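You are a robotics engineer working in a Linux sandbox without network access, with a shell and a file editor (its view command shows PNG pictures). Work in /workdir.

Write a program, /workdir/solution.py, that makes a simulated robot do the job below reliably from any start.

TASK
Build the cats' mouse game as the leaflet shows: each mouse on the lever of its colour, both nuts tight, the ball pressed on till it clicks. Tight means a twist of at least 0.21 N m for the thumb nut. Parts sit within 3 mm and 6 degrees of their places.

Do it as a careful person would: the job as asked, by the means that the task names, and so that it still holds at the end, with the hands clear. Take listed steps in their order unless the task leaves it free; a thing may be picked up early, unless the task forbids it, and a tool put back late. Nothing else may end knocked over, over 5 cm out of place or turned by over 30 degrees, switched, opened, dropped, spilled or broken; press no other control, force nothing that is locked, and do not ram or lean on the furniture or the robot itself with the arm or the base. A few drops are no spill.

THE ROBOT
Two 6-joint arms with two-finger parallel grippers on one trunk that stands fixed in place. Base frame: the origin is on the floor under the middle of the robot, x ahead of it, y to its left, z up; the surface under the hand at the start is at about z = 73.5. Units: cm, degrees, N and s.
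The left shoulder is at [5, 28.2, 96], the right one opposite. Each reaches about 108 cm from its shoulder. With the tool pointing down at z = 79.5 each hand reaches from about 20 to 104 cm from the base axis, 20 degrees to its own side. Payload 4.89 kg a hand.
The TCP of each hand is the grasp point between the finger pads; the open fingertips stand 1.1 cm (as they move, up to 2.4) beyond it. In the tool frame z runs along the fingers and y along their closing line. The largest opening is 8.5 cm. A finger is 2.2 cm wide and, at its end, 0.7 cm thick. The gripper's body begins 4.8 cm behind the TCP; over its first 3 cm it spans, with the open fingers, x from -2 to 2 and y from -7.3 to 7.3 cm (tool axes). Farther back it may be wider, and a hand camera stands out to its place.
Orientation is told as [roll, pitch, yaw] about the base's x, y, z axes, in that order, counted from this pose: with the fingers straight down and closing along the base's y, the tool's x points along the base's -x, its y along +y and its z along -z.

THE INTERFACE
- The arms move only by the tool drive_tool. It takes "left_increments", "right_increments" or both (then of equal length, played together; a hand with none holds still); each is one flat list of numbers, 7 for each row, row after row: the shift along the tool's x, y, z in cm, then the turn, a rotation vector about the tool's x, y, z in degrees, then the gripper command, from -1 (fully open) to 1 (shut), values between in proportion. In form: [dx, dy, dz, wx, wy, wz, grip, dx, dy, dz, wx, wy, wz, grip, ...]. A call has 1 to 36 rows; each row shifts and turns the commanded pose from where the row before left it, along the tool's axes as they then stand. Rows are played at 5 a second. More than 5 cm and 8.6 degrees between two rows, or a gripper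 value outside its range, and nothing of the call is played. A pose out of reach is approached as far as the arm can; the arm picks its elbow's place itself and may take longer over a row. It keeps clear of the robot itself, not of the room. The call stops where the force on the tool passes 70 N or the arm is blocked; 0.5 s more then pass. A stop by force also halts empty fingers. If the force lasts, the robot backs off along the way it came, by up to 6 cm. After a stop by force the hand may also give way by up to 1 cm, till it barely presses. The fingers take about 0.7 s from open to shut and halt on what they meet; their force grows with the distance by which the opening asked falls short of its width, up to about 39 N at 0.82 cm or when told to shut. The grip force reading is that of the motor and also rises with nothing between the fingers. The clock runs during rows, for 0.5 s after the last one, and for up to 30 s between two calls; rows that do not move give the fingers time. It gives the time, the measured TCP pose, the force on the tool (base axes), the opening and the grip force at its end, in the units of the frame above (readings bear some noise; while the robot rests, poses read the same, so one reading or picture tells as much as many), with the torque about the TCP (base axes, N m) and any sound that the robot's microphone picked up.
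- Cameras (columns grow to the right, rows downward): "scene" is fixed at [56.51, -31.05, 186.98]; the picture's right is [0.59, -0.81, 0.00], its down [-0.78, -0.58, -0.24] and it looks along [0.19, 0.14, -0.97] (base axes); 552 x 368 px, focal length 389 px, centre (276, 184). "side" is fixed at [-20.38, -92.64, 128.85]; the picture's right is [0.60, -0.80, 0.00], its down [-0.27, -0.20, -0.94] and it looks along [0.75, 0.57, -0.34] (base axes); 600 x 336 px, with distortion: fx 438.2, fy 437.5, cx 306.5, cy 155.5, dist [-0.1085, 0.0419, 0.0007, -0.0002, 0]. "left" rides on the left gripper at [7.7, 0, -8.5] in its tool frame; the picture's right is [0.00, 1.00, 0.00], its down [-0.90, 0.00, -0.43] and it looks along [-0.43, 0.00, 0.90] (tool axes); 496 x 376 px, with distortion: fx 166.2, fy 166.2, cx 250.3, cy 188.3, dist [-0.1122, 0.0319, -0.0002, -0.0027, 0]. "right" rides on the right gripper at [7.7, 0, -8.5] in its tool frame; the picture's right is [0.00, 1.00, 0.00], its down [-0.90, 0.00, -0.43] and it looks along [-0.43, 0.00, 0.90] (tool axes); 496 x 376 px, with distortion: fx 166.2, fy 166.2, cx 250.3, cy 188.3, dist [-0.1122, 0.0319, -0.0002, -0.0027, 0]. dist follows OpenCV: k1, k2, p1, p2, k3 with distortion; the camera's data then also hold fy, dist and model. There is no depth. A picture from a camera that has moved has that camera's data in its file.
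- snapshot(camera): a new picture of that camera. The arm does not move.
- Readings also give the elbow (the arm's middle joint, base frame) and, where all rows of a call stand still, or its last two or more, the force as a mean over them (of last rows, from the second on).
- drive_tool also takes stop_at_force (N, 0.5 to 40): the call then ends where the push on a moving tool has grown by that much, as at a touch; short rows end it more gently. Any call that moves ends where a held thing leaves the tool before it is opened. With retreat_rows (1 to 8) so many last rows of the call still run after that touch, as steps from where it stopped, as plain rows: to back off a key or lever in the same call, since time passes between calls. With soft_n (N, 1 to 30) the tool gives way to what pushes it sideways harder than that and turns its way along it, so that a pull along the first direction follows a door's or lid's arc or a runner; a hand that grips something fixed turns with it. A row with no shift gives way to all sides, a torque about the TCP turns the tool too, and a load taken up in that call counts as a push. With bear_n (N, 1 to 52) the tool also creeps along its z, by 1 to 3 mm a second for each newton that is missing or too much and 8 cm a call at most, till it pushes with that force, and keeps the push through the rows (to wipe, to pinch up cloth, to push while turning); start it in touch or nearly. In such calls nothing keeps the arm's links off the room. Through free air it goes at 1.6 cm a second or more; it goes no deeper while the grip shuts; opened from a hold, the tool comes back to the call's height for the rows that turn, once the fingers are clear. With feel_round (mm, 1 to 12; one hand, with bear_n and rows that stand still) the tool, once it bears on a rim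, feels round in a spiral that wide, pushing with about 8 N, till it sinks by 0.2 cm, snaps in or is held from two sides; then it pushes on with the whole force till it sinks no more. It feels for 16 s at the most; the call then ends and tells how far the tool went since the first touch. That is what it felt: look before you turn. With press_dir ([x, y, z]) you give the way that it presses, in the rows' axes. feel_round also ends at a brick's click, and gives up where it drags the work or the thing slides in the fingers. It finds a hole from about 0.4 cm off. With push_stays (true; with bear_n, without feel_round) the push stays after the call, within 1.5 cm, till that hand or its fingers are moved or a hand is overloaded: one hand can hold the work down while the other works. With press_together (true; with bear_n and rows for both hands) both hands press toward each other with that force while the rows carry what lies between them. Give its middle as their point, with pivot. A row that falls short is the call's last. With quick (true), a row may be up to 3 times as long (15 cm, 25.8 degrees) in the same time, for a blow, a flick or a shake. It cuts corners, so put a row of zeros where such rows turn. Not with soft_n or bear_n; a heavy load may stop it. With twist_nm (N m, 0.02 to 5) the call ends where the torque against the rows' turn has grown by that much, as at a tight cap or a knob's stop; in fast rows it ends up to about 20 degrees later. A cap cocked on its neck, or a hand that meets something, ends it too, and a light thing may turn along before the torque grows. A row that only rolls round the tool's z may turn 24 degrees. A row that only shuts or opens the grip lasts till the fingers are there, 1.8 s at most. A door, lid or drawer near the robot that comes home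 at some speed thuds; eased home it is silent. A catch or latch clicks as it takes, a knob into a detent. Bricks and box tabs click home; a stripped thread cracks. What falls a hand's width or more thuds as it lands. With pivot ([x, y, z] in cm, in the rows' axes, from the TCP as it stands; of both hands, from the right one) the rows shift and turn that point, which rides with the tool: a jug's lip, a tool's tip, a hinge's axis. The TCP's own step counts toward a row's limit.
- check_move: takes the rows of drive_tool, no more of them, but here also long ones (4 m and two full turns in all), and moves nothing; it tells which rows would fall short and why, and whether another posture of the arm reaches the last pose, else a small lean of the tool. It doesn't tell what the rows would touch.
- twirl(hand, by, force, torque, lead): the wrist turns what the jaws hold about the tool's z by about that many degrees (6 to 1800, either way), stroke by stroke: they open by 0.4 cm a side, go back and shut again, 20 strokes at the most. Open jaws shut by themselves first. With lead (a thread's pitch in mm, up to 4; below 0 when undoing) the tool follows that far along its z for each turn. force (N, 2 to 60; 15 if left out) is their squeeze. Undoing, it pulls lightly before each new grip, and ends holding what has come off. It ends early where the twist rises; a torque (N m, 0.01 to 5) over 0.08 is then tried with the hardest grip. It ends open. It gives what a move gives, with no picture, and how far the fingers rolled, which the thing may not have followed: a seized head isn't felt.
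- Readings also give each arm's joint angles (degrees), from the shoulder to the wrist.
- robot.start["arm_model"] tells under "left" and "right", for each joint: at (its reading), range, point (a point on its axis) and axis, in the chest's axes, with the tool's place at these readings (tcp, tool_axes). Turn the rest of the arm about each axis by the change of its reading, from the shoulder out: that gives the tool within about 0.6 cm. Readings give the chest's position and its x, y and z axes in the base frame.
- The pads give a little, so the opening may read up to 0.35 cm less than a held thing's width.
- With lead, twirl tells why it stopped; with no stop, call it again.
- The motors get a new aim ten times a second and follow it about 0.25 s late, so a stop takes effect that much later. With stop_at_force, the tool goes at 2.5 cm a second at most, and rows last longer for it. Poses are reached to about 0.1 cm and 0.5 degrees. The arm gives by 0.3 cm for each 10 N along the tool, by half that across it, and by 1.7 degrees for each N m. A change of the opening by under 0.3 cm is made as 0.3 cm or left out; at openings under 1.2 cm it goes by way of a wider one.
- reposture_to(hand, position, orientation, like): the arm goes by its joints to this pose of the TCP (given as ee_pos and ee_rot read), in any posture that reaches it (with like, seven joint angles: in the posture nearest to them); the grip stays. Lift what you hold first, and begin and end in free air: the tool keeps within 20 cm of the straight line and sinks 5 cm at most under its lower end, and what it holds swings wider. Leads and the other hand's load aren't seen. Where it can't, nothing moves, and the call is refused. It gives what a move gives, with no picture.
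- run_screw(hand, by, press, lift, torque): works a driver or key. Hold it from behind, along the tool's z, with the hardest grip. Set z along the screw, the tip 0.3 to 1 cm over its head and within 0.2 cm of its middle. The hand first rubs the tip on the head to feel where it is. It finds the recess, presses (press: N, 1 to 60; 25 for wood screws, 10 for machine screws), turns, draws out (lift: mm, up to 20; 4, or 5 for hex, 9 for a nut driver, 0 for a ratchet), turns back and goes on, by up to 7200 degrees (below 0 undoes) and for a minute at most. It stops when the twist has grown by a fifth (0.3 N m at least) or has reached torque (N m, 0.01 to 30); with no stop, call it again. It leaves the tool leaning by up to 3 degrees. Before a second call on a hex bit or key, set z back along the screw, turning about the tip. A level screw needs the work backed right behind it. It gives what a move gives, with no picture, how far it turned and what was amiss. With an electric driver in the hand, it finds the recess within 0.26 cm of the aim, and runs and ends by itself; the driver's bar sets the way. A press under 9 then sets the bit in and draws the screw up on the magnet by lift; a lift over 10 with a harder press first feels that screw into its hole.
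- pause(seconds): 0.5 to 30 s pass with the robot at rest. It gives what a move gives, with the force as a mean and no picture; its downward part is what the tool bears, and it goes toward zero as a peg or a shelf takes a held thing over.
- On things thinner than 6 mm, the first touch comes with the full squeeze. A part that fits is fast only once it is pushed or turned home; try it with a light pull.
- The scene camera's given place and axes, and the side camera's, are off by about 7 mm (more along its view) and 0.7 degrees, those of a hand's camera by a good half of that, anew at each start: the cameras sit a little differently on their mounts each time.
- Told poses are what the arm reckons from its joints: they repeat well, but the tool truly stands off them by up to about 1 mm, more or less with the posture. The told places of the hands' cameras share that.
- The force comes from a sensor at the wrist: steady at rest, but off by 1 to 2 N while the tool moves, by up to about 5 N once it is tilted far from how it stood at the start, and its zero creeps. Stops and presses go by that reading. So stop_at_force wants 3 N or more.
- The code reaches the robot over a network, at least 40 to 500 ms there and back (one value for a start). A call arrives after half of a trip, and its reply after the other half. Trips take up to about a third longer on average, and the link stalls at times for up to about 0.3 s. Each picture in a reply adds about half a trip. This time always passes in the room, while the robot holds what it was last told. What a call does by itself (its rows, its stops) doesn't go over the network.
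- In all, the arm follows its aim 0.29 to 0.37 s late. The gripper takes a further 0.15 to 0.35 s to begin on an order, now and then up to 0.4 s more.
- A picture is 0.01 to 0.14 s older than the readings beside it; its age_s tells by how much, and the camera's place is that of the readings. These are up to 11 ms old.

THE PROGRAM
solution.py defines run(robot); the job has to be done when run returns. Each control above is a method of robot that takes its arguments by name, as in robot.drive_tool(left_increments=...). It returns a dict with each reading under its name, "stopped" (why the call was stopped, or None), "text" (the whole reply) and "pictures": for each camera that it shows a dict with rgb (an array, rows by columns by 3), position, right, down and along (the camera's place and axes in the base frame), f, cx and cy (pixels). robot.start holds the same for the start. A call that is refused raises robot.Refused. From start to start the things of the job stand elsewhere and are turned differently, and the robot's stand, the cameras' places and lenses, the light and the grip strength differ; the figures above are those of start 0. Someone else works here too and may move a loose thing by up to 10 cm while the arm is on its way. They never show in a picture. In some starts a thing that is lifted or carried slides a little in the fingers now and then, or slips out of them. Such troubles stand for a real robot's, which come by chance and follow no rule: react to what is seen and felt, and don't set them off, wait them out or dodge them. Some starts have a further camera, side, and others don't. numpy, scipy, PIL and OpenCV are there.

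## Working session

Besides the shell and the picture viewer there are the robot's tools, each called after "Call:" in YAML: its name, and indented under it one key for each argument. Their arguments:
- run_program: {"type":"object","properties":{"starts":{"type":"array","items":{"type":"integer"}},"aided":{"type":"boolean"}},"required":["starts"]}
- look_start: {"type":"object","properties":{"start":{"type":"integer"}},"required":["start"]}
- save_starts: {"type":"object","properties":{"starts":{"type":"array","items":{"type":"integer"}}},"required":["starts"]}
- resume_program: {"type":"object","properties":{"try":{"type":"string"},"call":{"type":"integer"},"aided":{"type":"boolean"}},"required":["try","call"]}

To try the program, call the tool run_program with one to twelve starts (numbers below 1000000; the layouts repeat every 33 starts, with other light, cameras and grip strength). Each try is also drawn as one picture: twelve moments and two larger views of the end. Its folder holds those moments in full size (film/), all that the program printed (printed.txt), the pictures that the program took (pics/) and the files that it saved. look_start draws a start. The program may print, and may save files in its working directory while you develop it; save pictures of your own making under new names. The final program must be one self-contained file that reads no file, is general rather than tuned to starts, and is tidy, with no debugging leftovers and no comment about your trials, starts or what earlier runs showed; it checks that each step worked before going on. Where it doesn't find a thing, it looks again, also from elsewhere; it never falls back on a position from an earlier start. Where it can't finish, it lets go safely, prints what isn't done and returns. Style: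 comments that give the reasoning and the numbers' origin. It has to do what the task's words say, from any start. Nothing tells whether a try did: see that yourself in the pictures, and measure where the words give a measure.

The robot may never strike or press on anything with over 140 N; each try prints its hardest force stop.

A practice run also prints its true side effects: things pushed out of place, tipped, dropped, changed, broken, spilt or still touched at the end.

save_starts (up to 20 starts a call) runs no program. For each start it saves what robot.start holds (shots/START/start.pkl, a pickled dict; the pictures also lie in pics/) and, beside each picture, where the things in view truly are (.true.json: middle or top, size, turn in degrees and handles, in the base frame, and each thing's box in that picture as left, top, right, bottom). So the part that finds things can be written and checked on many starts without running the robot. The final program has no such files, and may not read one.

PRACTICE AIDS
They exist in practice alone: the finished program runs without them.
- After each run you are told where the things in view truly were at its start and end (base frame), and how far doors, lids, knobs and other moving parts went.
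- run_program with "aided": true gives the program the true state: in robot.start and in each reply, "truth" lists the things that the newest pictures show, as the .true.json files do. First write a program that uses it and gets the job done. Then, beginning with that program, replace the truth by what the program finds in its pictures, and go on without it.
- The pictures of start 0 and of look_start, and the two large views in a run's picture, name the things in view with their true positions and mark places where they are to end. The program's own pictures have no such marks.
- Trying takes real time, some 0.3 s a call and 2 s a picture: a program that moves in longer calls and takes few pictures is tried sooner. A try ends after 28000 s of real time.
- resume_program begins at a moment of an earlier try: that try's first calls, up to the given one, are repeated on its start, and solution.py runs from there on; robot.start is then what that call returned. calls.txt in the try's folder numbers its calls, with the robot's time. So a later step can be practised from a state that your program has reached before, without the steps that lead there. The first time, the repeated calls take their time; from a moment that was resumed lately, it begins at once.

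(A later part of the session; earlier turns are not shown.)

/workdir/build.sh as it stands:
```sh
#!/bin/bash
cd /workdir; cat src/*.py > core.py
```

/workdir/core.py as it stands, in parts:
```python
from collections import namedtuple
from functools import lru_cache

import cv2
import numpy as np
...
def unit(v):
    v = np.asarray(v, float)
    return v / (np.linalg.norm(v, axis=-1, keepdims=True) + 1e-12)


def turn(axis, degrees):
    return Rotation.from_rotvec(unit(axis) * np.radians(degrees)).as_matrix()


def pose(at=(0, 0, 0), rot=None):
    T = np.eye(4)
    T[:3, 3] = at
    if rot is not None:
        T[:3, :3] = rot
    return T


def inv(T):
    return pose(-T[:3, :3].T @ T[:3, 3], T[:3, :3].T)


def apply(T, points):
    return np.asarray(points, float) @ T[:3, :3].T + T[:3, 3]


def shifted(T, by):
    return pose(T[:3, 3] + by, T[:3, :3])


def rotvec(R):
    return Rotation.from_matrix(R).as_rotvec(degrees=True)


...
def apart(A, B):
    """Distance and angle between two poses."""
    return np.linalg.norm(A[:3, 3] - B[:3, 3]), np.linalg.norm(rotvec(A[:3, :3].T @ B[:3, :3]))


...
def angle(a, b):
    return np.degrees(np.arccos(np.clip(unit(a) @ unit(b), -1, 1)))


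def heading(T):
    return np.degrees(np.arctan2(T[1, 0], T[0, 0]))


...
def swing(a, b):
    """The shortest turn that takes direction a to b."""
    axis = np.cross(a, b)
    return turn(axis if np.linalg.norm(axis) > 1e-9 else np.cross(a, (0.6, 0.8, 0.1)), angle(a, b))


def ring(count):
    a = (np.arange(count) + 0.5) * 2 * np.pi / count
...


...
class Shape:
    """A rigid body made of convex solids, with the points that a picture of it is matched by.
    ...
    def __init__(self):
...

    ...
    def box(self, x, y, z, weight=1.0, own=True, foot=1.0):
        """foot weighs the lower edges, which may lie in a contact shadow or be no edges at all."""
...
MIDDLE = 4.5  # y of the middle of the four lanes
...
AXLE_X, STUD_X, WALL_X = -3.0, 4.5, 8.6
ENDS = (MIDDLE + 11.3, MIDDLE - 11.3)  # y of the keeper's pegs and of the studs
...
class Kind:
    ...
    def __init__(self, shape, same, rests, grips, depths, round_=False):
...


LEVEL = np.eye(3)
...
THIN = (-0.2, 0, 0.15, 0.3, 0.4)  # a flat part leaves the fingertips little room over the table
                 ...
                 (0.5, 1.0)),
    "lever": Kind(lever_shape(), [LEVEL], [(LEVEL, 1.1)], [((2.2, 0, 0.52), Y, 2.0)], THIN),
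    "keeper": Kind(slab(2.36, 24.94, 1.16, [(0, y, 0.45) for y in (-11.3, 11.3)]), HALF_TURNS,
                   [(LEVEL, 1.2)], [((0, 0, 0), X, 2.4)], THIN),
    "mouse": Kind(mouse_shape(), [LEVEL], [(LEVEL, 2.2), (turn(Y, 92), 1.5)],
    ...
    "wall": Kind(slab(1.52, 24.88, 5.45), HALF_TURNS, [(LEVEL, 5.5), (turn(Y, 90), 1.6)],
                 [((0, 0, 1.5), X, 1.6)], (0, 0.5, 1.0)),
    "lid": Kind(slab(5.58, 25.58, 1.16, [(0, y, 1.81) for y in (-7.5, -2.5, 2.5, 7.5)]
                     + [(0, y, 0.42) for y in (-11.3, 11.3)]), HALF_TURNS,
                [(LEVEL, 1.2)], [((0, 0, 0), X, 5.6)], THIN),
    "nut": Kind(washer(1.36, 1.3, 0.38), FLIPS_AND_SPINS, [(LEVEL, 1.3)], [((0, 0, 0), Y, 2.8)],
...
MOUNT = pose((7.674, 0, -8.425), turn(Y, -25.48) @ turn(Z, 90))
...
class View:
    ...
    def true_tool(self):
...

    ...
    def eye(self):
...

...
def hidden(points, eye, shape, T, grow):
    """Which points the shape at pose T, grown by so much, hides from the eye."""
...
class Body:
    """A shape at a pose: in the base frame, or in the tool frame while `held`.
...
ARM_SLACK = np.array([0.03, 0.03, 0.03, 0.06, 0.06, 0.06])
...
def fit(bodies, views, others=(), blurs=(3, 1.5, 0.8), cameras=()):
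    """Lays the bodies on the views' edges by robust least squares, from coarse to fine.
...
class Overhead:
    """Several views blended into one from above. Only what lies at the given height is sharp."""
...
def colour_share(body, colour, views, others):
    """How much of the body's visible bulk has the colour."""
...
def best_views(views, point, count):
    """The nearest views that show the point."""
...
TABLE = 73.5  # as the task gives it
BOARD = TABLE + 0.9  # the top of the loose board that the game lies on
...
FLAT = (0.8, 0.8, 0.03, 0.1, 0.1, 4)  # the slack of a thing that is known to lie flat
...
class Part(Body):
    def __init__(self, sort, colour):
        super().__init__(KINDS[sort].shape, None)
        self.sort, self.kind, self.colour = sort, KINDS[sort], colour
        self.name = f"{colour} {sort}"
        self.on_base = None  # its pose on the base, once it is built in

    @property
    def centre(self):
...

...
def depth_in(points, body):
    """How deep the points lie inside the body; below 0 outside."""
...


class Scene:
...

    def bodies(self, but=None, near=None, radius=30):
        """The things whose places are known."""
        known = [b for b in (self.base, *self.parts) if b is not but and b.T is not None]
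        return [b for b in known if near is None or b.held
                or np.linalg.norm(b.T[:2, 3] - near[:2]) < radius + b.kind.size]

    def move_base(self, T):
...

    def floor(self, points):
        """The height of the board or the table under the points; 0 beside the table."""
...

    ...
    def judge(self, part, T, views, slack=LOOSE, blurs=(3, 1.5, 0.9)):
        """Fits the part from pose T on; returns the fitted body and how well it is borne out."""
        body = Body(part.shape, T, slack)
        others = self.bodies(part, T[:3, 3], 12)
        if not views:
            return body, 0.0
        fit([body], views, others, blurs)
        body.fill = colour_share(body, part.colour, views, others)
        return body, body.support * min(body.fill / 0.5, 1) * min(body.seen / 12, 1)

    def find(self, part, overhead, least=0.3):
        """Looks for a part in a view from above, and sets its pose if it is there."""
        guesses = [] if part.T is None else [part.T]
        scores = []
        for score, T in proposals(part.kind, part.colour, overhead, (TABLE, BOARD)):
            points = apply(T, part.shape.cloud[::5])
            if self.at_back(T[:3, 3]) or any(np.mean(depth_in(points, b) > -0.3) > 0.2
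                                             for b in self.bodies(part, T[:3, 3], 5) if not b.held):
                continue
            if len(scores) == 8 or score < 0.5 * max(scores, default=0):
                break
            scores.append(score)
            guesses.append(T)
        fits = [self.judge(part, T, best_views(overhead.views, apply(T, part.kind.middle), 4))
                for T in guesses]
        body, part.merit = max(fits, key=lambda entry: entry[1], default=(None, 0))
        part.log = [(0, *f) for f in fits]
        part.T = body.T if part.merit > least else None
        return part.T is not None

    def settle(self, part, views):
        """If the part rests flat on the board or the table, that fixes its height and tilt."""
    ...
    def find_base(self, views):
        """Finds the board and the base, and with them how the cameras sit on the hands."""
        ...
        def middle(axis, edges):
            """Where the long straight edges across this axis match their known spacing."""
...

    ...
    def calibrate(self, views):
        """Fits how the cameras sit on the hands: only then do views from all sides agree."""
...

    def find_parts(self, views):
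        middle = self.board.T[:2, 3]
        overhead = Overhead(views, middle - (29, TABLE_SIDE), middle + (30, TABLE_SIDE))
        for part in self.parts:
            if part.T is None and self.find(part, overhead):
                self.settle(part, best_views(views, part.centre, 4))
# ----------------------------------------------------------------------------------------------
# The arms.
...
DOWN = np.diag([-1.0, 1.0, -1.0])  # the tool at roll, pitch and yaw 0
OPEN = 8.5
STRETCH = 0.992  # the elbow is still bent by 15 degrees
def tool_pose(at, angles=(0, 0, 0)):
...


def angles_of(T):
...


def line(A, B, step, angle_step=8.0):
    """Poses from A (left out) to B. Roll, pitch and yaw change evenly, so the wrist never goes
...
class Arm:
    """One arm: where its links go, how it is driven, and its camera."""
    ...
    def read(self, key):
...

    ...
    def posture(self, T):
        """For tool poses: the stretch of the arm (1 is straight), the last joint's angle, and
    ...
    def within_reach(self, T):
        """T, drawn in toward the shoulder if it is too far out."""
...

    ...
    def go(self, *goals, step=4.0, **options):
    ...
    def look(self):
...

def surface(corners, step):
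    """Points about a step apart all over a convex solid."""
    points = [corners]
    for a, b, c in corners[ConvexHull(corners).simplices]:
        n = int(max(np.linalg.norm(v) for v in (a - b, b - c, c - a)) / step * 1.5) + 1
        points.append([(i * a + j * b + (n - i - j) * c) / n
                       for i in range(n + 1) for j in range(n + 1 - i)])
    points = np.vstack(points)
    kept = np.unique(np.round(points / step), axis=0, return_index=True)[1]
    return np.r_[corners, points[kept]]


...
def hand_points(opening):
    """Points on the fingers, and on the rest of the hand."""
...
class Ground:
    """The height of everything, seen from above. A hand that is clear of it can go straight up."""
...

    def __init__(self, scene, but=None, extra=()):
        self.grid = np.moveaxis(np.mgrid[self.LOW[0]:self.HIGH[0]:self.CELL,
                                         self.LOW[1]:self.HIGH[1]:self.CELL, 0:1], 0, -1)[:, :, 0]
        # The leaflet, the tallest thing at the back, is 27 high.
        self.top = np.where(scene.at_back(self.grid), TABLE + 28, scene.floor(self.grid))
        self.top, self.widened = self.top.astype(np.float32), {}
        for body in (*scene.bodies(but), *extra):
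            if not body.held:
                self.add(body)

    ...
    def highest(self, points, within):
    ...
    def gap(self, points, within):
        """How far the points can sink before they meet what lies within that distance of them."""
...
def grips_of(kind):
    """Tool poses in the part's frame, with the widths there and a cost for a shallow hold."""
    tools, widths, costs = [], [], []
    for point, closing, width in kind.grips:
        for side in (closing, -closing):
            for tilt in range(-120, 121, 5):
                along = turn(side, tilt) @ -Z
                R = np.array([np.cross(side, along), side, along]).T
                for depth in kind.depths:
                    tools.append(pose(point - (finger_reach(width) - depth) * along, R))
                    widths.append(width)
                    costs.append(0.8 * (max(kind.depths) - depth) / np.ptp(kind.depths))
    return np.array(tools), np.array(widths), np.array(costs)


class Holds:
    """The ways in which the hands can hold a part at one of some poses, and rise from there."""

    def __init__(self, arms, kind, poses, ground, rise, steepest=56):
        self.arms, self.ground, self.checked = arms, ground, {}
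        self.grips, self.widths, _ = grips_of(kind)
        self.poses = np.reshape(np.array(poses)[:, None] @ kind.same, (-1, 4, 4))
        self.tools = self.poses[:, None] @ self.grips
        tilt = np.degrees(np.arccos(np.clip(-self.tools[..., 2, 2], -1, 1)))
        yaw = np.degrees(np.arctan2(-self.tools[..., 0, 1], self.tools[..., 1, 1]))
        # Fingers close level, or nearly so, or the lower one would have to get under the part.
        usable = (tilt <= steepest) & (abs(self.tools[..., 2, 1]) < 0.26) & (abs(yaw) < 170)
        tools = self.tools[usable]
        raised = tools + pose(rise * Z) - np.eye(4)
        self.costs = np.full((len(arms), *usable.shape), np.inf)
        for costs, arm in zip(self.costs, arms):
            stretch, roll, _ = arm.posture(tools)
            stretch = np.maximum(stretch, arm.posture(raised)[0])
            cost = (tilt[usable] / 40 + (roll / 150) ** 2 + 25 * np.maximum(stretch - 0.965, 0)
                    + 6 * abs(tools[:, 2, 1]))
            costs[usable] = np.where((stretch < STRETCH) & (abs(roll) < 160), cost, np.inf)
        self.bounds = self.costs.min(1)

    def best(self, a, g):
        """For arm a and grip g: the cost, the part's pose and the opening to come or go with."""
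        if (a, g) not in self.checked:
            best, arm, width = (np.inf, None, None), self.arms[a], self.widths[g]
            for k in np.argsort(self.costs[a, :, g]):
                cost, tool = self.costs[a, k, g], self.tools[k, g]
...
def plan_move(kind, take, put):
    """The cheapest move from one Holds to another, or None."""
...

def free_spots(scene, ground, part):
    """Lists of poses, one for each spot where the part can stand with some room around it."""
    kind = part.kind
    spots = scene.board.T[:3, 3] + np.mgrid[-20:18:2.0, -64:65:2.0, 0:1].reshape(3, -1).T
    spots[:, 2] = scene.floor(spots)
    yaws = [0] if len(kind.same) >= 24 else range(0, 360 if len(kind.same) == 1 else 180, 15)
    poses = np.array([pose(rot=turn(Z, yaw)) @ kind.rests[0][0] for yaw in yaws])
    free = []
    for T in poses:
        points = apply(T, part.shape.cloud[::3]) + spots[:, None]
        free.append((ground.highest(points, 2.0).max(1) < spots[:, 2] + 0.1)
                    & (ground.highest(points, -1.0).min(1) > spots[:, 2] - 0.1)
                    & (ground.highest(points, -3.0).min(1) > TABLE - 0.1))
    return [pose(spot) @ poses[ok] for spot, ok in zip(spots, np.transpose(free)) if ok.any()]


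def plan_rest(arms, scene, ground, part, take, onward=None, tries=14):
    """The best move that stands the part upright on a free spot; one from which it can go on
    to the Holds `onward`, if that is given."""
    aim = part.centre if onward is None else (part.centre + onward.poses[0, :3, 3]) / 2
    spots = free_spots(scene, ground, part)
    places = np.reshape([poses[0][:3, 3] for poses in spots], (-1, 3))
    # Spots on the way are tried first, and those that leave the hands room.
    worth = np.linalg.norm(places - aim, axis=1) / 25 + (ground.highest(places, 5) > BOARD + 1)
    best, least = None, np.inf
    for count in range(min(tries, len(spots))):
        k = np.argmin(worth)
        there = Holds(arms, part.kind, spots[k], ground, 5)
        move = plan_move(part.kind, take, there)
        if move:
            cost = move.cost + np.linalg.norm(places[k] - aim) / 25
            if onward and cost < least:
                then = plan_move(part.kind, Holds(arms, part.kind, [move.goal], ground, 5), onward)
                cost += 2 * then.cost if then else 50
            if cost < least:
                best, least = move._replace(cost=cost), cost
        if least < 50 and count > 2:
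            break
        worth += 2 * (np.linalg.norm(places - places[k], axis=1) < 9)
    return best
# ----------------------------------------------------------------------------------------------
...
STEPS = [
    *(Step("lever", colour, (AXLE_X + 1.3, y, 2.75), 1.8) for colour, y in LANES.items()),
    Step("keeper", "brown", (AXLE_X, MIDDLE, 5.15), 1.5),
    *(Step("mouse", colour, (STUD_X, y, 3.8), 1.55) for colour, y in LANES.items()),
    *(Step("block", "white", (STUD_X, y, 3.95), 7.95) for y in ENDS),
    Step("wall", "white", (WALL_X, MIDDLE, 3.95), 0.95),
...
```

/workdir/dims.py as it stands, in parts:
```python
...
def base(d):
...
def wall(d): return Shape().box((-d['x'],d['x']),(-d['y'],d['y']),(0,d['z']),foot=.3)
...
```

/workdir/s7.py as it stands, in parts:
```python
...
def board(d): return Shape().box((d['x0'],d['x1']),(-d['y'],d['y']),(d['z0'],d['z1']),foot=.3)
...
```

```bash
cd /workdir && head -12 runs/008_start2/calls.txt && python3 - <<'E'
s=open('src/20_parts.py').read()
s=s.replace('''[((2.2, 0, 0.52), Y, 2.0)], THIN),''','''
                  [((x, 0, 0.52), Y, 2.0) for x in (2.2, 4.0, -3.7)], THIN),''').replace("[(LEVEL, 1.1)], \n","[(LEVEL, 1.1)],\n")
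s=s.replace("[((0, 0, 0), X, 2.4)], THIN)","[((0, y, 0), X, 2.4) for y in (0, 5, -5)], THIN)")
s=s.replace("[((0, 0, 1.5), X, 1.6)], (0, 0.5, 1.0))","[((0, y, 1.5), X, 1.6) for y in (0, 5, -5)], (0, 0.5, 1.0))")
s=s.replace("[((0, 0, 0), X, 5.6)], THIN)","[((0, y, 0), X, 5.6) for y in (0, 5, -5)], THIN)")
open('src/20_parts.py','w').write(s)
s=open('src/60_plan.py').read()
s=s.replace('''a cost for a shallow hold."""''','''a cost for a hold that is
    shallow or far from the middle."""''')
s=s.replace('''costs.append(0.8 * (max(kind.depths) - depth) / np.ptp(kind.depths))''','''costs.append(0.8 * (max(kind.depths) - depth) / np.ptp(kind.depths)
                                 + 0.4 * np.linalg.norm(np.subtract(point, kind.grips[0][0])))''')
s=s.replace('''        self.bounds = self.costs.min(1)
''','''        self.bounds = self.costs.min(1)

    def hands(self):
        """The arms that have any hold here."""
        return [arm for a, arm in enumerate(self.arms)
                if any(self.best(a, g)[0] < np.inf for g in np.argsort(self.bounds[a]))]
''')
s=s[:s.index('def free_spots')]
s+='''def free_spots(scene, ground, part):
    """For each spot where the part can stand: its poses there, and how crowded they are."""
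    kind = part.kind
    spots = scene.board.T[:3, 3] + np.mgrid[-20:18:2.0, -64:65:2.0, 0:1].reshape(3, -1).T
    spots[:, 2] = scene.floor(spots)
    yaws = [0] if len(kind.same) >= 24 else range(0, 360 if len(kind.same) == 1 else 180, 15)
    poses = np.array([pose(rot=turn(Z, yaw)) @ kind.rests[0][0] for yaw in yaws])
    crowding = []
    for T in poses:
        points = apply(T, part.shape.cloud[::3]) + spots[:, None]
        free = ((ground.highest(points, 1.6).max(1) < spots[:, 2] + 0.1)
                & (ground.highest(points, -1.0).min(1) > spots[:, 2] - 0.1)
                & (ground.highest(points, -3.0).min(1) > TABLE - 0.1))
        crowded = sum(ground.highest(points, r).max(1) > BOARD + 0.3 for r in (3, 4.5, 6))
        crowding.append(np.where(free, crowded, np.inf))
    return [(pose(spot) @ poses[row == row.min()], row.min())
            for spot, row in zip(spots, np.transpose(crowding)) if row.min() < np.inf]


def plan_rest(scene, ground, part, take, onward=None):
    """The best move that stands the part upright on a free spot; if at all possible on one
    from which it can go on to the Holds `onward`."""
    spots, crews = free_spots(scene, ground, part), [h.hands() for h in (take, onward) if h]
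    if not spots or not all(crews):
        return None
    places = np.array([poses[0][:3, 3] for poses, _ in spots])
    aim = np.mean([h.poses[0, :3, 3] for h in (take, onward) if h], axis=0)
    drawback = np.linalg.norm(places - aim, axis=1) / 30 + [0.8 * crowded for _, crowded in spots]
    # The spots are tried in the order of a rough guess, with the hand straight down on them.
    tools = np.array([pose(place + 3 * Z, DOWN) for place in places])
    guess = drawback + sum(25 * np.maximum(np.min([arm.posture(tools)[0] for arm in crew], 0), 0.96)
                           for crew in crews)
    best = None
    for count in range(20):
        k = np.argmin(guess)
        guess += 1.5 * (np.linalg.norm(places - places[k], axis=1) < 7)
        move = plan_move(part.kind, take, Holds(take.arms, part.kind, spots[k][0], ground))
        if move:
            cost = move.cost + drawback[k]
            if onward:
                then = plan_move(part.kind, Holds(take.arms, part.kind, [move.goal], ground), onward)
                cost += 2 * then.cost if then else 50
            if not best or cost < best.cost:
                best = move._replace(cost=cost)
        if count > 3 and best and best.cost < 50:
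            break
    return best
'''
s=s.replace("def __init__(self, arms, kind, poses, ground, rise, steepest=56):","def __init__(self, arms, kind, poses, ground, rise=RISE, steepest=56):")
s=s.replace('''def surface(corners''','''RISE = 5.0  # this far over its hold on a loose part the hand is clear of it


def surface(corners''').replace("---\n\n\nRISE","---\n\nRISE")
s=s.replace("def __init__(self, scene, but=None, extra=()):","def __init__(self, scene, *but, extra=()):").replace("scene.bodies(but), *extra","scene.bodies(*but), *extra")
open('src/60_plan.py','w').write(s)
s=open('src/45_scene.py').read()
s=s.replace("def bodies(self, but=None, near=None, radius=30):","def bodies(self, *but, near=None, radius=30):").replace("if b is not but and b.T","if b not in but and b.T")
s=s.replace("self.bodies(part, T[:3, 3], 12)","self.bodies(part, near=T[:3, 3], radius=12)").replace("self.bodies(part, T[:3, 3], 5)","self.bodies(part, near=T[:3, 3], radius=5)")
open('src/45_scene.py','w').write(s)
E
./build.sh; cat > p1.py <<'E'
from core import *
import pickle,sys,time
np.set_printoptions(precision=1,suppress=True,linewidth=200)
class R: start=pickle.load(open('shots/0/start.pkl','rb'))
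arms=[Arm(R,'left'),Arm(R,'right')]
def load(s):
    Ts,_,_=pickle.load(open(f'tmp/scene{s}.pkl','rb')); S=Scene()
    for b,T in zip((S.board,S.base,*S.parts),Ts): b.T=T
    for p in S.parts:
        if p.sort=='keeper': p.T=pose((*p.T[:2,3],p.T[2,3]),swing(p.T[:3,2],Z*np.sign(p.T[2,2]))@p.T[:3,:3])
    return S
def tell(m):
    if m is None: return 'NONE'
    a,b=m.start@m.grip,m.goal@m.grip
    return f"{m.arm.name[0]}{m.cost:.1f}[{angle(a[:3,2],-Z):.0f}/{angles_of(a)[2]:.0f}>{angle(b[:3,2],-Z):.0f}/{angles_of(b)[2]:.0f}]"
def aside(S,p,extra,out,depth=0):
    take=Holds(arms,p.kind,[p.T],Ground(S,p))
    if not take.hands():
        if depth>1 or not room(S,p,extra,out,depth+1): return False
        take=Holds(arms,p.kind,[p.T],Ground(S,p))
    m=plan_rest(S,Ground(S,p,extra=extra),p,take); out.append(f'aside {p.sort} '+(f'{m.cost:.0f}' if m else 'NONE'))
    if m: p.T=m.goal
    return bool(m)
def room(S,p,extra,out,depth=0):
    for q in sorted([q for q in S.parts if q is not p and q.on_base is None],key=lambda q:-depth_in(apply(p.T,p.shape.cloud),q).max())[:4]:
        if Holds(arms,p.kind,[p.T],Ground(S,p,q)).hands():
            out.append(f'{p.sort} blocked by {q.sort}')
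            if aside(S,q,[*extra,p],out,depth): return True
    out.append(f'{p.sort} STUCK'); return False
for s in map(int,sys.argv[1:]):
    S=load(s); t0=time.time(); out=[]
    y=S.base.T[1,3]
    for x in np.arange(95,70,-.5):
        if max(min(a.posture(pose((x+px,y+py,84),DOWN))[0] for a in arms) for px,py in((WALL_X,MIDDLE),*[(STUD_X,e) for e in ENDS]))<0.975: break
    goal=pose((x,y,BOARD))
    swept=Body(Shape().box((-12,10+S.base.T[0,3]-x),(-20,20),(-1,3)),goal)
    G=Ground(S,S.base); m=plan_move(S.base.kind,Holds(arms,S.base.kind,[S.base.T],G),Holds(arms,S.base.kind,[goal],G)); out.append('base '+tell(m))
    for p in S.parts:
        if depth_in(apply(p.T,p.shape.cloud),swept).max()>0: aside(S,p,[swept],out)
    S.move_base(goal)
    for st in STEPS:
        p=[p for p in S.parts if (p.sort,p.colour)==st[:2] and p.on_base is None][0]
        if not Holds(arms,p.kind,[p.T],Ground(S,p)).hands(): room(S,p,[],out)
        G=Ground(S,p); seat=goal@pose(st.at)
        put=Holds(arms,p.kind,[seat],G,st.entry+1,steepest=1 if p.sort=='nut' else 56); take=Holds(arms,p.kind,[p.T],G)
        m=plan_move(p.kind,take,put) if p.lean<6 else None; txt=f'{p.sort} '; r=None
        if not m:
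            r=plan_rest(S,G,p,take,put); txt+=f'lean{p.lean:.0f} via '+tell(r)+' '
            if r: m=plan_move(p.kind,Holds(arms,p.kind,[r.goal],G,5),put)
        if not m or m.cost>3 or (r and r.cost>9): out.append(txt+tell(m))
        p.on_base=pose(st.at); p.T=seat
    print(s,f'{time.time()-t0:.0f}s',goal[:2,3],'; '.join(out),flush=True)
E
(timeout 550 python3 p1.py 2 3 4 8 9 10 > tmp/a.txt & timeout 550 python3 p1.py 14 17 18 22 25 31 > tmp/b.txt; wait; cat tmp/a.txt tmp/b.txt)
```

```text
1 1.3 s drive_tool
2 4.0 s drive_tool
3 7.0 s drive_tool
4 8.0 s drive_tool
5 8.2 s snapshot
6 10.3 s drive_tool
7 11.4 s drive_tool
8 11.6 s snapshot
9 13.7 s drive_tool
10 14.8 s drive_tool
11 15.0 s snapshot
12 16.8 s drive_tool
2 6s [77.  -3.1] base r0.5[10/-0>10/0]; aside lid 2; aside drum 2; aside block 1; aside block 2; aside ball 5
3 4s [ 80.5 -13.1] base r0.0[0/0>0/0]; aside lid 4; aside block 1; aside ball 1; block l4.0[40/-0>40/90]
4 5s [79.5  1.9] base l0.2[0/-0>0/0]; aside lid 2; aside block 1; aside ball 1; lever blocked by wall; aside wall 1; wall r4.5[10/-0>10/90]
8 3s [ 81.5 -18.1] base r0.0[0/-0>0/0]; aside lid 2; aside mouse 1
9 5s [77.  -3.1] base r0.0[0/0>0/0]; aside lid 2; aside block 1; aside ball 4
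10 3s [ 81.5 -18.1] base r0.0[0/-0>0/0]; aside lid 2
14 6s [78. -8.] base r0.3[5/0>5/0]; aside lid 4; aside block 1; aside block 3; aside mouse 2; wall r4.2[5/7>5/90]
17 4s [ 81.5 -18.1] base r0.0[0/-0>0/0]; aside lid 2; aside block 2; aside block 1; aside ball 4; aside mouse 2; lever r5.0[20/-0>20/0]
18 5s [ 80.5 -13.1] base r0.0[0/-0>0/0]; aside lid 2; aside ball 3
22 5s [ 81.5 -18.2] base r0.0[0/0>0/0]; aside lid 2; aside block 1; aside ball 4; block r4.2[40/-165>40/90]
25 5s [77.  -3.1] base r0.0[0/0>0/0]; aside lid 4; aside block 1; aside block 3
31 5s [79.5  1.9] base l0.8[15/-0>15/0]; aside lid 2; aside block 2; aside block 2; aside ball 5; aside mouse 2; wall r4.5[10/-0>10/90]; nut lean8 via r50.8[3/-0>5/0] NONE
```

```bash
cd /workdir && cat > src/70_hands.py <<'E'


# ----------------------------------------------------------------------------------------------
# Handling: looking, taking and setting down.
# ----------------------------------------------------------------------------------------------

TOUCH = 4  # N; the force reading is off by 1 to 2 N while the tool moves


class Setback(Exception):
    """Something did not go as planned; the hand is empty, and the step can be tried again."""


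class Hands:
    def __init__(self, robot):
        self.robot, self.scene = robot, Scene()
        self.arms = [Arm(robot, "left"), Arm(robot, "right")]
        self.held, self.width = None, 0  # the part in the working hand, and its width there

    def nearest(self, point):
        return min(self.arms, key=lambda arm: arm.posture(pose(point, DOWN))[0])

    def park(self, arm):
        """Beside the robot and short of the table, the hand is out of the other one's way."""
        home = tool_pose((55, 47 * arm.side, 105))
        if apart(arm.aim, home)[0] > 2:
            self.fly(arm, home)

    def travel(self, arm, goal):
        self.park(next(other for other in self.arms if other is not arm))
        self.fly(arm, goal)

    def fly(self, arm, goal):
        """Goes up, across and down, no higher than need be: what slips out shall not fall far."""
        ground = Ground(self.scene)
        points = np.vstack(hand_points(round(max(arm.asked, arm.opening), 1)))[::3]
        if self.held:
            points = np.r_[points, apply(self.held.T, self.held.shape.cloud)]

        def spare(T):
            """A loose part may be anywhere by now, and none is taller than 5.6."""
            spots = apply(T, points)
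            return min(ground.gap(spots, 2.4) - 1, spots[:, 2].min() - BOARD - 6.6,
                       ground.gap(np.array(arm.posture(T)[2]), 5) - 6)

        direct = [arm.aim, *line(arm.aim, goal, 4.0)]
        for height in np.arange(BOARD + 7, BOARD + 45, 1.5):
            across = [arm.within_reach(shifted(T, max(height - T[2, 3], 0) * Z)) for T in direct]
            if all(spare(T) > 0 for T in across):
                break
        # The arm lags and would cut the corners, so it waits there.
        up, down = ([arm.within_reach(T) for T in line(a, b, 3.0)] if apart(a, b)[0] > 0.5 else []
                    for a, b in ((arm.aim, across[0]), (across[-1], goal)))
        stopped = arm.go(*up, *up[-1:], *across, *across[-1:] * bool(down), *down, step=4.9)
        self.check_hold(arm)
        if stopped:
            raise Setback(f"the {arm.name} arm was stopped on its way: {stopped}")

    def check_hold(self, arm):
        if self.held and abs(arm.opening - self.width) > 0.6:
            part, self.held = self.held, None
            part.T, part.held = arm.tool @ part.T, False
            part.T[2, 3] = BOARD + 1
            raise Setback(f"the {part.name} is not in the fingers")

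    def look_at(self, arm, point, earlier=(), distance=17, but=None):
        """Takes a picture of the point, from a side that the earlier views leave open."""
        ground, options = Ground(self.scene), []
        covers = [b for b in self.scene.bodies(but, near=point, radius=12) if not b.held]
        around = point + 1.2 * ring(8) + 0.5 * Z
        sight = turn(X, -8) @ Z  # just ahead of the fingers
        for lean, yaw, more in product((0, 15, 30, 45), range(-120, 121, 30), (0, 5, 11)):
            R = turn(Y, -lean) @ turn(Z, yaw) @ DOWN
            tool = pose(point - R @ apply(MOUNT, (distance + more) * sight), R)
            eye, (stretch, roll, _) = (tool @ MOUNT)[:3, 3], arm.posture(tool)
            parallax = min([50, *(angle(eye - point, v.eye[:3, 3] - point) for v in earlier)])
            cost = more / 8 + lean / 50 - parallax / 15 + apart(tool, arm.aim)[1] / 200
            cost += 3 * sum(hidden(around, eye, b.shape, b.T, 0).mean() for b in covers)
            cost += 500 * max(stretch - STRETCH, 0) + 50 * (abs(roll) > 160)
            options.append((cost, tool))
        tools = [arm.within_reach(tool) for _, tool in sorted(options, key=lambda entry: entry[0])]
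        high = arm.within_reach(shifted(tools[0], 20 * Z))
        arm.asked = OPEN
        self.travel(arm, next((T for T in tools if ground.room(arm, T, OPEN, 1.6) > 2
                               and T[2, 3] > BOARD + 7.5), high))
        return arm.look()

    def survey(self):
        """Pictures of all that the arms can reach: a near row leaning forward, then a far one."""
        views = []
        for arm in self.arms:
            arm.asked = OPEN
            other = next(other for other in self.arms if other is not arm)
            for x, y, z, pitch in [(68, y, 97, -12) for y in (47, 27, 7)] + [
                    (80, y, 99, 0) for y in (5, 21, 37, 53)]:
                goal = tool_pose((x, y if arm.side > 0 else -y - 10, z), (0, pitch, 0))
                if self.scene.base.T is None:  # nothing on the table is as tall as these heights
                    other.go(tool_pose((55, 47 * other.side, 105)))
                    arm.go(goal)
                else:
                    self.travel(arm, goal)
                views.append(arm.look())
        return views

    def first_look(self):
        """Finds the base, learns from it how the cameras sit, and finds the parts."""
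        views = self.survey()
        if not self.scene.find_base(views):
            self.scene.base.T = None
            raise Setback("the base was not found")
        x, y, _ = self.scene.base.T[:3, 3]
        for arm in self.arms[::-1]:
            for angles in (0, 0, 65), (0, -35, 0), (0, 0, -65):
                place = (min(x - 9, 79), arm.side * max(arm.side * (y + 2), -2), 99)
                self.travel(arm, tool_pose(place, angles))
                views.append(arm.look())
        self.scene.calibrate(views)
        self.scene.find_parts(views)

    def inspect(self, part):
        """Two close looks from different sides tell just how a loose part lies."""
        for _ in range(3):
            if part.T is None:
                self.scene.find_again(self.survey())
            if part.T is None:
                continue
            point, arm, views = part.centre, self.nearest(part.centre), []
            for _ in range(2):
                views.append(self.look_at(arm, point, views, but=part))
            if self.scene.find_near(part, views) and np.linalg.norm(part.centre - point) < 3:
                return views
        raise Setback(f"the {part.name} was not found")

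    def take(self, part, move, views):
        """Takes the part as planned, after a last look from just above it."""
        arm, grip = move.arm, inv(part.T) @ move.start @ move.grip
        views = ([v for v in views if v.camera is arm.camera]
                 or [self.look_at(arm, part.centre, but=part)])
        closing = (part.T @ grip)[:3, 1]
        back = RISE * unit(Z - closing * closing[2])
        arm.asked = move.wide
        self.travel(arm, shifted(part.T @ grip, back))
        arm.grip(move.wide)
        views.append(arm.look())
        slack = (0.3, 0.3, 0.08, 0.2, 0.2, 3) if part.flat else (0.3, 0.3, 0.3, 4, 4, 4)
        body, _ = self.scene.judge(part, part.T, views, slack, (2, 1.2, 0.8))
        merit = self.scene.judge(part, body.T, views[-1:], ARM_SLACK, (1.2,))[1]
        log("take", part.name, arm.name, "angles", angles_of(body.T @ grip), "shift", body.T[:3, 3] - part.T[:3, 3], f"{apart(body.T, part.T)[1]:.1f}deg merit {merit:.2f}")  # DBG
        if merit < 0.35 or apart(body.T, part.T)[0] > 0.6:
            raise Setback(f"the {part.name} is not where it was")
        tool = body.T @ grip
        arm.go(shifted(tool, back * 0.9))
        stopped = arm.go(tool, step=0.5, stop_at_force=TOUCH)
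        if stopped and apart(arm.tool, tool)[0] > 0.25:
            arm.go(shifted(tool, back))
            raise Setback(f"the fingers met something beside the {part.name}")
        arm.grip(0)
        log("   width", arm.opening, move.width, "off", (inv(arm.tool) @ tool)[:3, 3], rotvec((inv(arm.tool) @ tool)[:3, :3]), "F", arm.read("ft_force"), stopped)  # DBG
        if abs(arm.opening - move.width) > 0.4:
            arm.grip(move.wide)
            arm.go(shifted(tool, back))
            raise Setback(f"the {part.name} was not gripped as planned")
        # The pads centre the part; along them it is off by as much as the arm fell short.
        part.T = pose((inv(arm.tool) @ tool)[:3, 3] * (1, 0, 1)) @ inv(move.grip)
        self.held, self.width, part.held = part, arm.opening, True

    def release(self, arm, opening, rise=RISE):
        part, self.held = self.held, None
        part.T, part.held = arm.tool @ part.T, False
        arm.grip(opening)
        arm.go(arm.within_reach(shifted(arm.aim, rise * Z)), step=1.5)

    def set_down(self, arm, place, opening):
        """Lowers the held part till it touches at the place. If it touches much sooner, something
        is in the way, and the part stays in the hand."""
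        tool = place @ inv(self.held.T)
        self.travel(arm, shifted(tool, RISE * Z))
        arm.go(shifted(tool, -0.6 * Z), step=0.5, stop_at_force=TOUCH)
        self.check_hold(arm)
        log("   set down", arm.tool[:3, 3] - tool[:3, 3], arm.reply["stopped"])  # DBG
        if arm.tool[2, 3] - tool[2, 3] > 1.0:
            return False
        self.release(arm, opening)
        return True

    def shift(self, part, move, views):
        """Moves a part to a free spot."""
        self.take(part, move, views)
        if not self.set_down(move.arm, move.goal, move.release):
            self.set_down(move.arm, move.start, move.wide)
            self.scene.find_again(self.survey())

    def holds_on(self, part, keep_clear=(), depth=0):
        """Looks at a loose part; returns the views and the holds on it. If there are none, a
        neighbour that hems it in is moved first."""
        for _ in range(3):
            views = self.inspect(part)
            take = Holds(self.arms, part.kind, [part.T], Ground(self.scene, part))
            if take.hands():
                return views, take
            cloud = apply(part.T, part.shape.cloud)
            near = [p for p in self.scene.bodies(part, self.scene.base, *keep_clear,
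                                                 near=part.centre, radius=10) if p.on_base is None]
            if not near or depth > 1:
                break
            self.put_aside(max(near, key=lambda p: depth_in(cloud, p).max() + 99 * bool(Holds(
                self.arms, part.kind, [part.T], Ground(self.scene, part, p)).hands())),
                (*keep_clear, part), depth + 1)
        raise Setback(f"the fingers have no room at the {part.name}")

    def put_aside(self, part, keep_clear, depth=0):
        views, take = self.holds_on(part, keep_clear, depth)
        move = plan_rest(self.scene, Ground(self.scene, part, extra=keep_clear), part, take)
        if not move:
            raise Setback(f"there is no free spot for the {part.name}")
        self.shift(part, move, views)
E
cat > src/80_build.py <<'E'


# ----------------------------------------------------------------------------------------------
# Building.
# ----------------------------------------------------------------------------------------------

HOVER = 0.7  # how far over its peg or slot a part is lined up


class Builder(Hands):
    def near_place(self):
        """Where the base has to be for a hand to come straight down on the studs and the wall."""
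        T = pose((*self.scene.base.T[:2, 3], BOARD))
        far = np.array([pose((x, y, 10), DOWN)
                        for x, y in ((WALL_X, MIDDLE), (STUD_X, ENDS[0]), (STUD_X, ENDS[1]))])
        while np.min([arm.posture(T @ far)[0] for arm in self.arms], 0).max() > 0.977:
            T = shifted(T, -0.25 * X)
        return T

    def look_at_base(self):
        base = self.scene.base
        views = []
        for _ in range(2):
            point = apply(base.T, (0, 2, 3))
            views.append(self.look_at(self.nearest(point), point, views, 24, base))
        if not self.scene.find_base_near(views):
            raise Setback("the base was not found")
        return views

    def fetch_base(self):
        """Clears the way and draws the base nearer, by one of its bearings."""
        scene, base, goal = self.scene, self.scene.base, self.near_place()
        way = base.T[0, 3] - goal[0, 3]
        if way < 1:
            return
        lane = Body(Shape().box((-12, 10 + way), (-19.5, 19.5), (-1, 3)), goal)
        for part in scene.bodies(base)[::-1]:
            if part.on_base is None and depth_in(apply(part.T, part.shape.cloud), lane).max() > 0:
                self.put_aside(part, (lane,))
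        views, ground = self.look_at_base(), Ground(scene, base)
        move = plan_move(base.kind, *(Holds(self.arms, base.kind, [T], ground)
                                      for T in (base.T, goal)))
        if not move:
            raise Setback("the base is out of reach")
        self.take(base, move, views)
        stopped = move.arm.go(goal @ move.grip, step=0.8, stop_at_force=25)
        log("   drag", stopped, move.arm.read("ft_force"))  # DBG
        self.release(move.arm, move.release)
        self.look_at_base()

    def line_up(self, arm, step, spin):
        """Corrects the hand by pictures that show both the held part and its seat, so that the
        arm's own errors drop out. Returns the tool pose at which the part will be home."""
        scene, part = self.scene, self.held
        grasped = part.T
        for _ in range(4):
            view = arm.look()
            base = Body(scene.base.shape, scene.base.T, (0.3, 0.3, 0.1, 0.2, 0.2, 1))
            held = Body(part.shape, grasped, (0.06, 0.02, 0.06, 0.3, 0.6, 0.3), held=True)
            bodies = [base, held]
            if step.sort == "mouse":  # its lever has some play
                lever = next(p for p in scene.parts if p.name == f"{step.colour} lever")
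                bodies.append(Body(lever.shape, lever.T, (0.2, 0.2, 0.1, 0.5, 0.5, 1.5)))
            others = scene.bodies(part, scene.base, *[lever] if step.sort == "mouse" else [])
            fit(bodies, [view], others, (3, 1.5, 0.8, 0.6))
            if base.support < 0.4:
                raise Setback("the base is not where it was")
            seat = base.T @ pose(step.at) @ spin
            if step.sort == "mouse":
                seat[:2, 3] = apply(bodies[2].T, (6.2, 0, 2))[:2]
            home = seat @ inv(held.T)
            hover = shifted(home, (step.entry + HOVER) * Z)
            log("   line up", hover[:3, 3] - view.true_tool[:3, 3], rotvec(hover[:3, :3] @ view.true_tool[:3, :3].T), "held", (held.T - grasped)[:3, 3], rotvec(held.T[:3, :3] @ grasped[:3, :3].T), "base", (base.T - scene.base.T)[:3, 3], rotvec(base.T[:3, :3] @ scene.base.T[:3, :3].T), "sup", np.array([b.support for b in bodies]), "lag", view.tool[:3, 3] - arm.aim[:3, 3])  # DBG
            scene.move_base(pose((*base.T[:2, 3], BOARD), turn(Z, heading(base.T))))
            part.T = held.T
            ends = apply(held.T, part.shape.cloud)
            miss = np.abs(apply(hover, ends) - apply(view.true_tool, ends))[:, :2].max()
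            arm.go(hover @ inv(view.true_tool) @ arm.aim)
            if miss < 0.06:
                break
        return shifted(arm.aim, -(step.entry + HOVER) * Z)

    def lower(self, arm, home, step):
        """Lowers the part till it touches; where that is too soon, it tries again close by."""
        for offset in [(0, 0, 0), *0.11 * ring(6), *0.22 * ring(10)]:
            arm.go(shifted(home, offset + (arm.aim[2, 3] - home[2, 3]) * Z))
            stopped = arm.go(shifted(home, offset - 0.3 * Z), step=0.3, stop_at_force=TOUCH)
            self.check_hold(arm)
            short = arm.tool[2, 3] - home[2, 3]
            log("   lower", np.array(offset), "short", round(short, 2), "lag", (arm.tool[:3, 3] - home[:3, 3] - offset)[:2], "F", arm.read("ft_force"), "M", arm.read("moment"), bool(stopped))  # DBG
            if short < 0.25 + step.entry * (step.sort in ("nut", "ball")):
                return True
            arm.go(shifted(home, offset + (short + 0.35) * Z))
        return False

    def build_in(self, step):
        scene = self.scene
        loose = [p for p in scene.parts if p.name == f"{step.colour} {step.sort}" and p.on_base is None]
        part = min(loose, key=lambda p: 999 if p.T is None else
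                   np.linalg.norm(p.centre - apply(scene.base.T, step.at)) + 2 * p.lean)
        for _ in range(4):
            views, take = self.holds_on(part)
            ground, seat = Ground(scene, part), scene.base.T @ pose(step.at)
            put = Holds(self.arms, part.kind, [seat], ground, step.entry + HOVER,
                        1 if step.sort == "nut" else 56)
            move = plan_move(part.kind, take, put) if part.flat and part.lean < 5 else None
            log("plan", part.name, part.centre, f"merit {part.merit:.2f} lean {part.lean:.0f} flat {part.flat}", move and round(move.cost, 1))  # DBG
            if move:
                break
            move = plan_rest(scene, ground, part, take, put)
            if not move:
                raise Setback(f"no way to bring the {part.name} to its place")
            self.shift(part, move, views)
        else:
            raise Setback(f"the {part.name} does not come to stand upright")
        arm, spin = move.arm, inv(seat) @ move.goal
        self.take(part, move, views)
        self.travel(arm, shifted(move.goal @ inv(part.T), (step.entry + HOVER) * Z))
        mark("hover", self, step=step, move=move[2:], arm=arm.name, spin=spin)  # DBG
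        home = self.line_up(arm, step, spin)
        if not self.lower(arm, home, step):
            arm.go(shifted(home, (step.entry + HOVER) * Z), step=1)
            self.set_down(arm, move.start, move.wide)
            raise Setback(f"the {part.name} does not go in")
        if step.sort == "nut":
            raise SystemExit
        self.release(arm, move.release, max(RISE, step.entry + HOVER))
        self.check_seat(arm, part, step, spin)

    def check_seat(self, arm, part, step, spin):
        scene = self.scene
        view = arm.look()
        base = Body(scene.base.shape, scene.base.T, (0.3, 0.3, 0.1, 0.2, 0.2, 1))
        body = Body(part.shape, scene.base.T @ pose(step.at) @ spin, (0.3, 0.3, 0.1, 2, 2, 2))
        fit([base, body], [view], scene.bodies(part, scene.base), (3, 1.5, 0.8))
        off = inv(base.T @ pose(step.at)) @ body.T @ inv(spin)
        log("   seated", off[:3, 3], rotvec(off[:3, :3]), f"sup {body.support:.2f} {base.support:.2f} base moved", (base.T - scene.base.T)[:3, 3])  # DBG
        part.on_base = inv(base.T) @ body.T
        scene.move_base(pose((*base.T[:2, 3], BOARD), turn(Z, heading(base.T))))

    def persist(self, action, *arguments):
        for _ in range(4):
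            try:
                return action(*arguments)
            except Setback as setback:
                print(f"Setback: {setback}.")
                if self.held:
                    raise
        raise Setback("too many setbacks")


def run(robot):
    builder = Builder(robot)
    builder.persist(builder.first_look)
    mark("surveyed", builder)  # DBG
    builder.persist(builder.fetch_base)
    for step in STEPS:
        mark("step", builder, step=step)  # DBG
        builder.persist(builder.build_in, step)
E
python3 - <<'E'
s=open('src/45_scene.py').read()
s=s.replace("""        self.on_base = None  # its pose on the base, once it is built in
""","""        self.on_base = None  # its pose on the base, once it is built in
        self.merit, self.flat = 0.0, sort == "base"  # how well it was seen; whether it lies flat
""")
s=s.replace("""        body.fill = colour_share(body, part.colour, views, others)
        return body, body.support * min(body.fill / 0.5, 1) * min(body.seen / 12, 1)""","""        fill = colour_share(body, part.colour, views, others)
        body.fill = fill  # DBG
        return body, body.support * min(fill / 0.5, 1) * min(body.seen / 12, 1)""")
s=s.replace("part.log = [(0, *f) for f in fits]","part.log = [(0, *f) for f in fits]  # DBG")
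s=s.replace("""        part.T = body.T if part.merit > least else None
        return part.T is not None
""","""        if part.merit < least:
            return False
        part.T = body.T
        part.flat = self.settle(part, best_views(overhead.views, part.centre, 4))
        return True

    def find_near(self, part, views):
        \"\"\"Looks where the part was, then as far around as someone may have moved it.\"\"\"
        for radius, least in (4, 0.6), (15, 0.45):
            reach = radius + part.kind.size
            if self.find(part, Overhead(views, part.centre[:2] - reach, part.centre[:2] + reach),
                         least):
                return True
        part.T = None
        return False
""")
s=s.replace("""            if part.T is None and self.find(part, overhead):
                self.settle(part, best_views(views, part.centre, 4))
""","""            if part.T is None:
                self.find(part, overhead)

    def find_again(self, views):
        \"\"\"Forgets the loose parts that are no longer seen in their places, and seeks them.\"\"\"
        self.find_base_near(views)
        for part in self.bodies(self.base):
            if part.on_base is None and not part.held and self.judge(
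                    part, part.T, best_views(views, part.centre, 4))[1] < 0.45:
                part.T = None
        self.find_parts(views)

    def find_base_near(self, views):
        body = Body(self.base.shape, self.base.T, FLAT)
        fit([body], best_views(views, body.T[:3, 3], 4), self.bodies(self.base), (5, 3, 1.5, 0.8))
        log("base", body.T[:3, 3], round(heading(body.T), 2), round(body.support, 2))  # DBG
        self.move_base(pose((*body.T[:2, 3], BOARD), turn(Z, heading(body.T))))
        return body.support > 0.5
""")
open('src/45_scene.py','w').write(s)
s=open('src/10_geometry.py').read()
s=s.replace("from functools import lru_cache\n","from functools import lru_cache\nfrom itertools import product\n")
open('src/10_geometry.py','w').write(s)
E
cat > src/99_debug.py <<'E'


import pickle, time, os, traceback
np.set_printoptions(precision=2, suppress=True, linewidth=250)
CALLS = [0]
LOG = []
def log(*a):
    print(f"[{CALLS[0]}]", *a, flush=True)
def state_of(b):
    S = b.scene
    return dict(parts=[(p.T, p.held, p.on_base, p.flat, p.merit) for p in (S.base, *S.parts)], board=S.board.T,
                arms=[(a.aim, a.asked, a.camera.error, a.camera.woods) for a in b.arms], width=b.width, calls=CALLS[0])
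def restore(b, st):
    S = b.scene
    for p, v in zip((S.base, *S.parts), st["parts"]):
        p.T, p.held, p.on_base, p.flat, p.merit = v
        if p.held: b.held = p
    S.board.T, b.width, CALLS[0] = st["board"], st["width"], st["calls"]
    for a, v in zip(b.arms, st["arms"]):
        a.aim, a.asked, a.camera.error, a.camera.woods = v
MARKS = {}
def mark(name, b, **more):
    st = state_of(b); st.update({k: tuple(v) if isinstance(v, tuple) else v for k, v in more.items()}); st["name"] = name
    MARKS[CALLS[0]] = st
    if name != "hover": log("=====", name, more.get("step", ("", ""))[:2], f"t={max(a.reply['time'] for a in b.arms):.0f}")
    pickle.dump((MARKS, LOG), open("marks.pkl", "wb"))
class Spy:
    def __init__(self, robot):
        self.robot, self.start, self.b = robot, robot.start, None
    def __getattr__(self, name):
        def call(**k):
            r = getattr(self.robot, name)(**k)
            CALLS[0] += 1
            e = {x: y for x, y in r.items() if x not in ("pictures", "text", "truth")}
            if name == "snapshot":
                e["picture"] = {x: y for x, y in r["pictures"][k["camera"]].items() if x != "rgb"}
                e["state"] = state_of(self.b) if self.b else None
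                e["opening"] = [a.opening for a in self.b.arms if a.name == k["camera"]][0]
                e["truth"] = r.get("truth")
                os.makedirs("views", exist_ok=True)
                cv2.imwrite(f"views/{CALLS[0]}.png", np.asarray(r["pictures"][k["camera"]]["rgb"])[:, :, ::-1])
                if e["state"]: e["state"]["arms"] = [(*v[:3], np.median(v[3], 0) if v[3] else None) for v in e["state"]["arms"]]
            elif r["stopped"] or name != "drive_tool": e["text"] = r["text"]
            LOG.append((CALLS[0], name, {x: y for x, y in k.items()}, e))
            return r
        return call
_init = Hands.__init__
def _spied(self, robot):
    spy = Spy(robot); _init(self, spy); spy.b = self
Hands.__init__ = _spied
_run = run
def guarded(f):
    def run(robot):
        try: f(robot)
        except SystemExit: pass
        except Exception: traceback.print_exc(); print(traceback.format_exc()[-600:])
        pickle.dump((MARKS, LOG), open("marks.pkl", "wb"))
    return run
run = guarded(_run)
E
./build.sh && cp core.py solution.py && python3 -m py_compile solution.py && wc -l solution.py
```

```text
1667 solution.py
```

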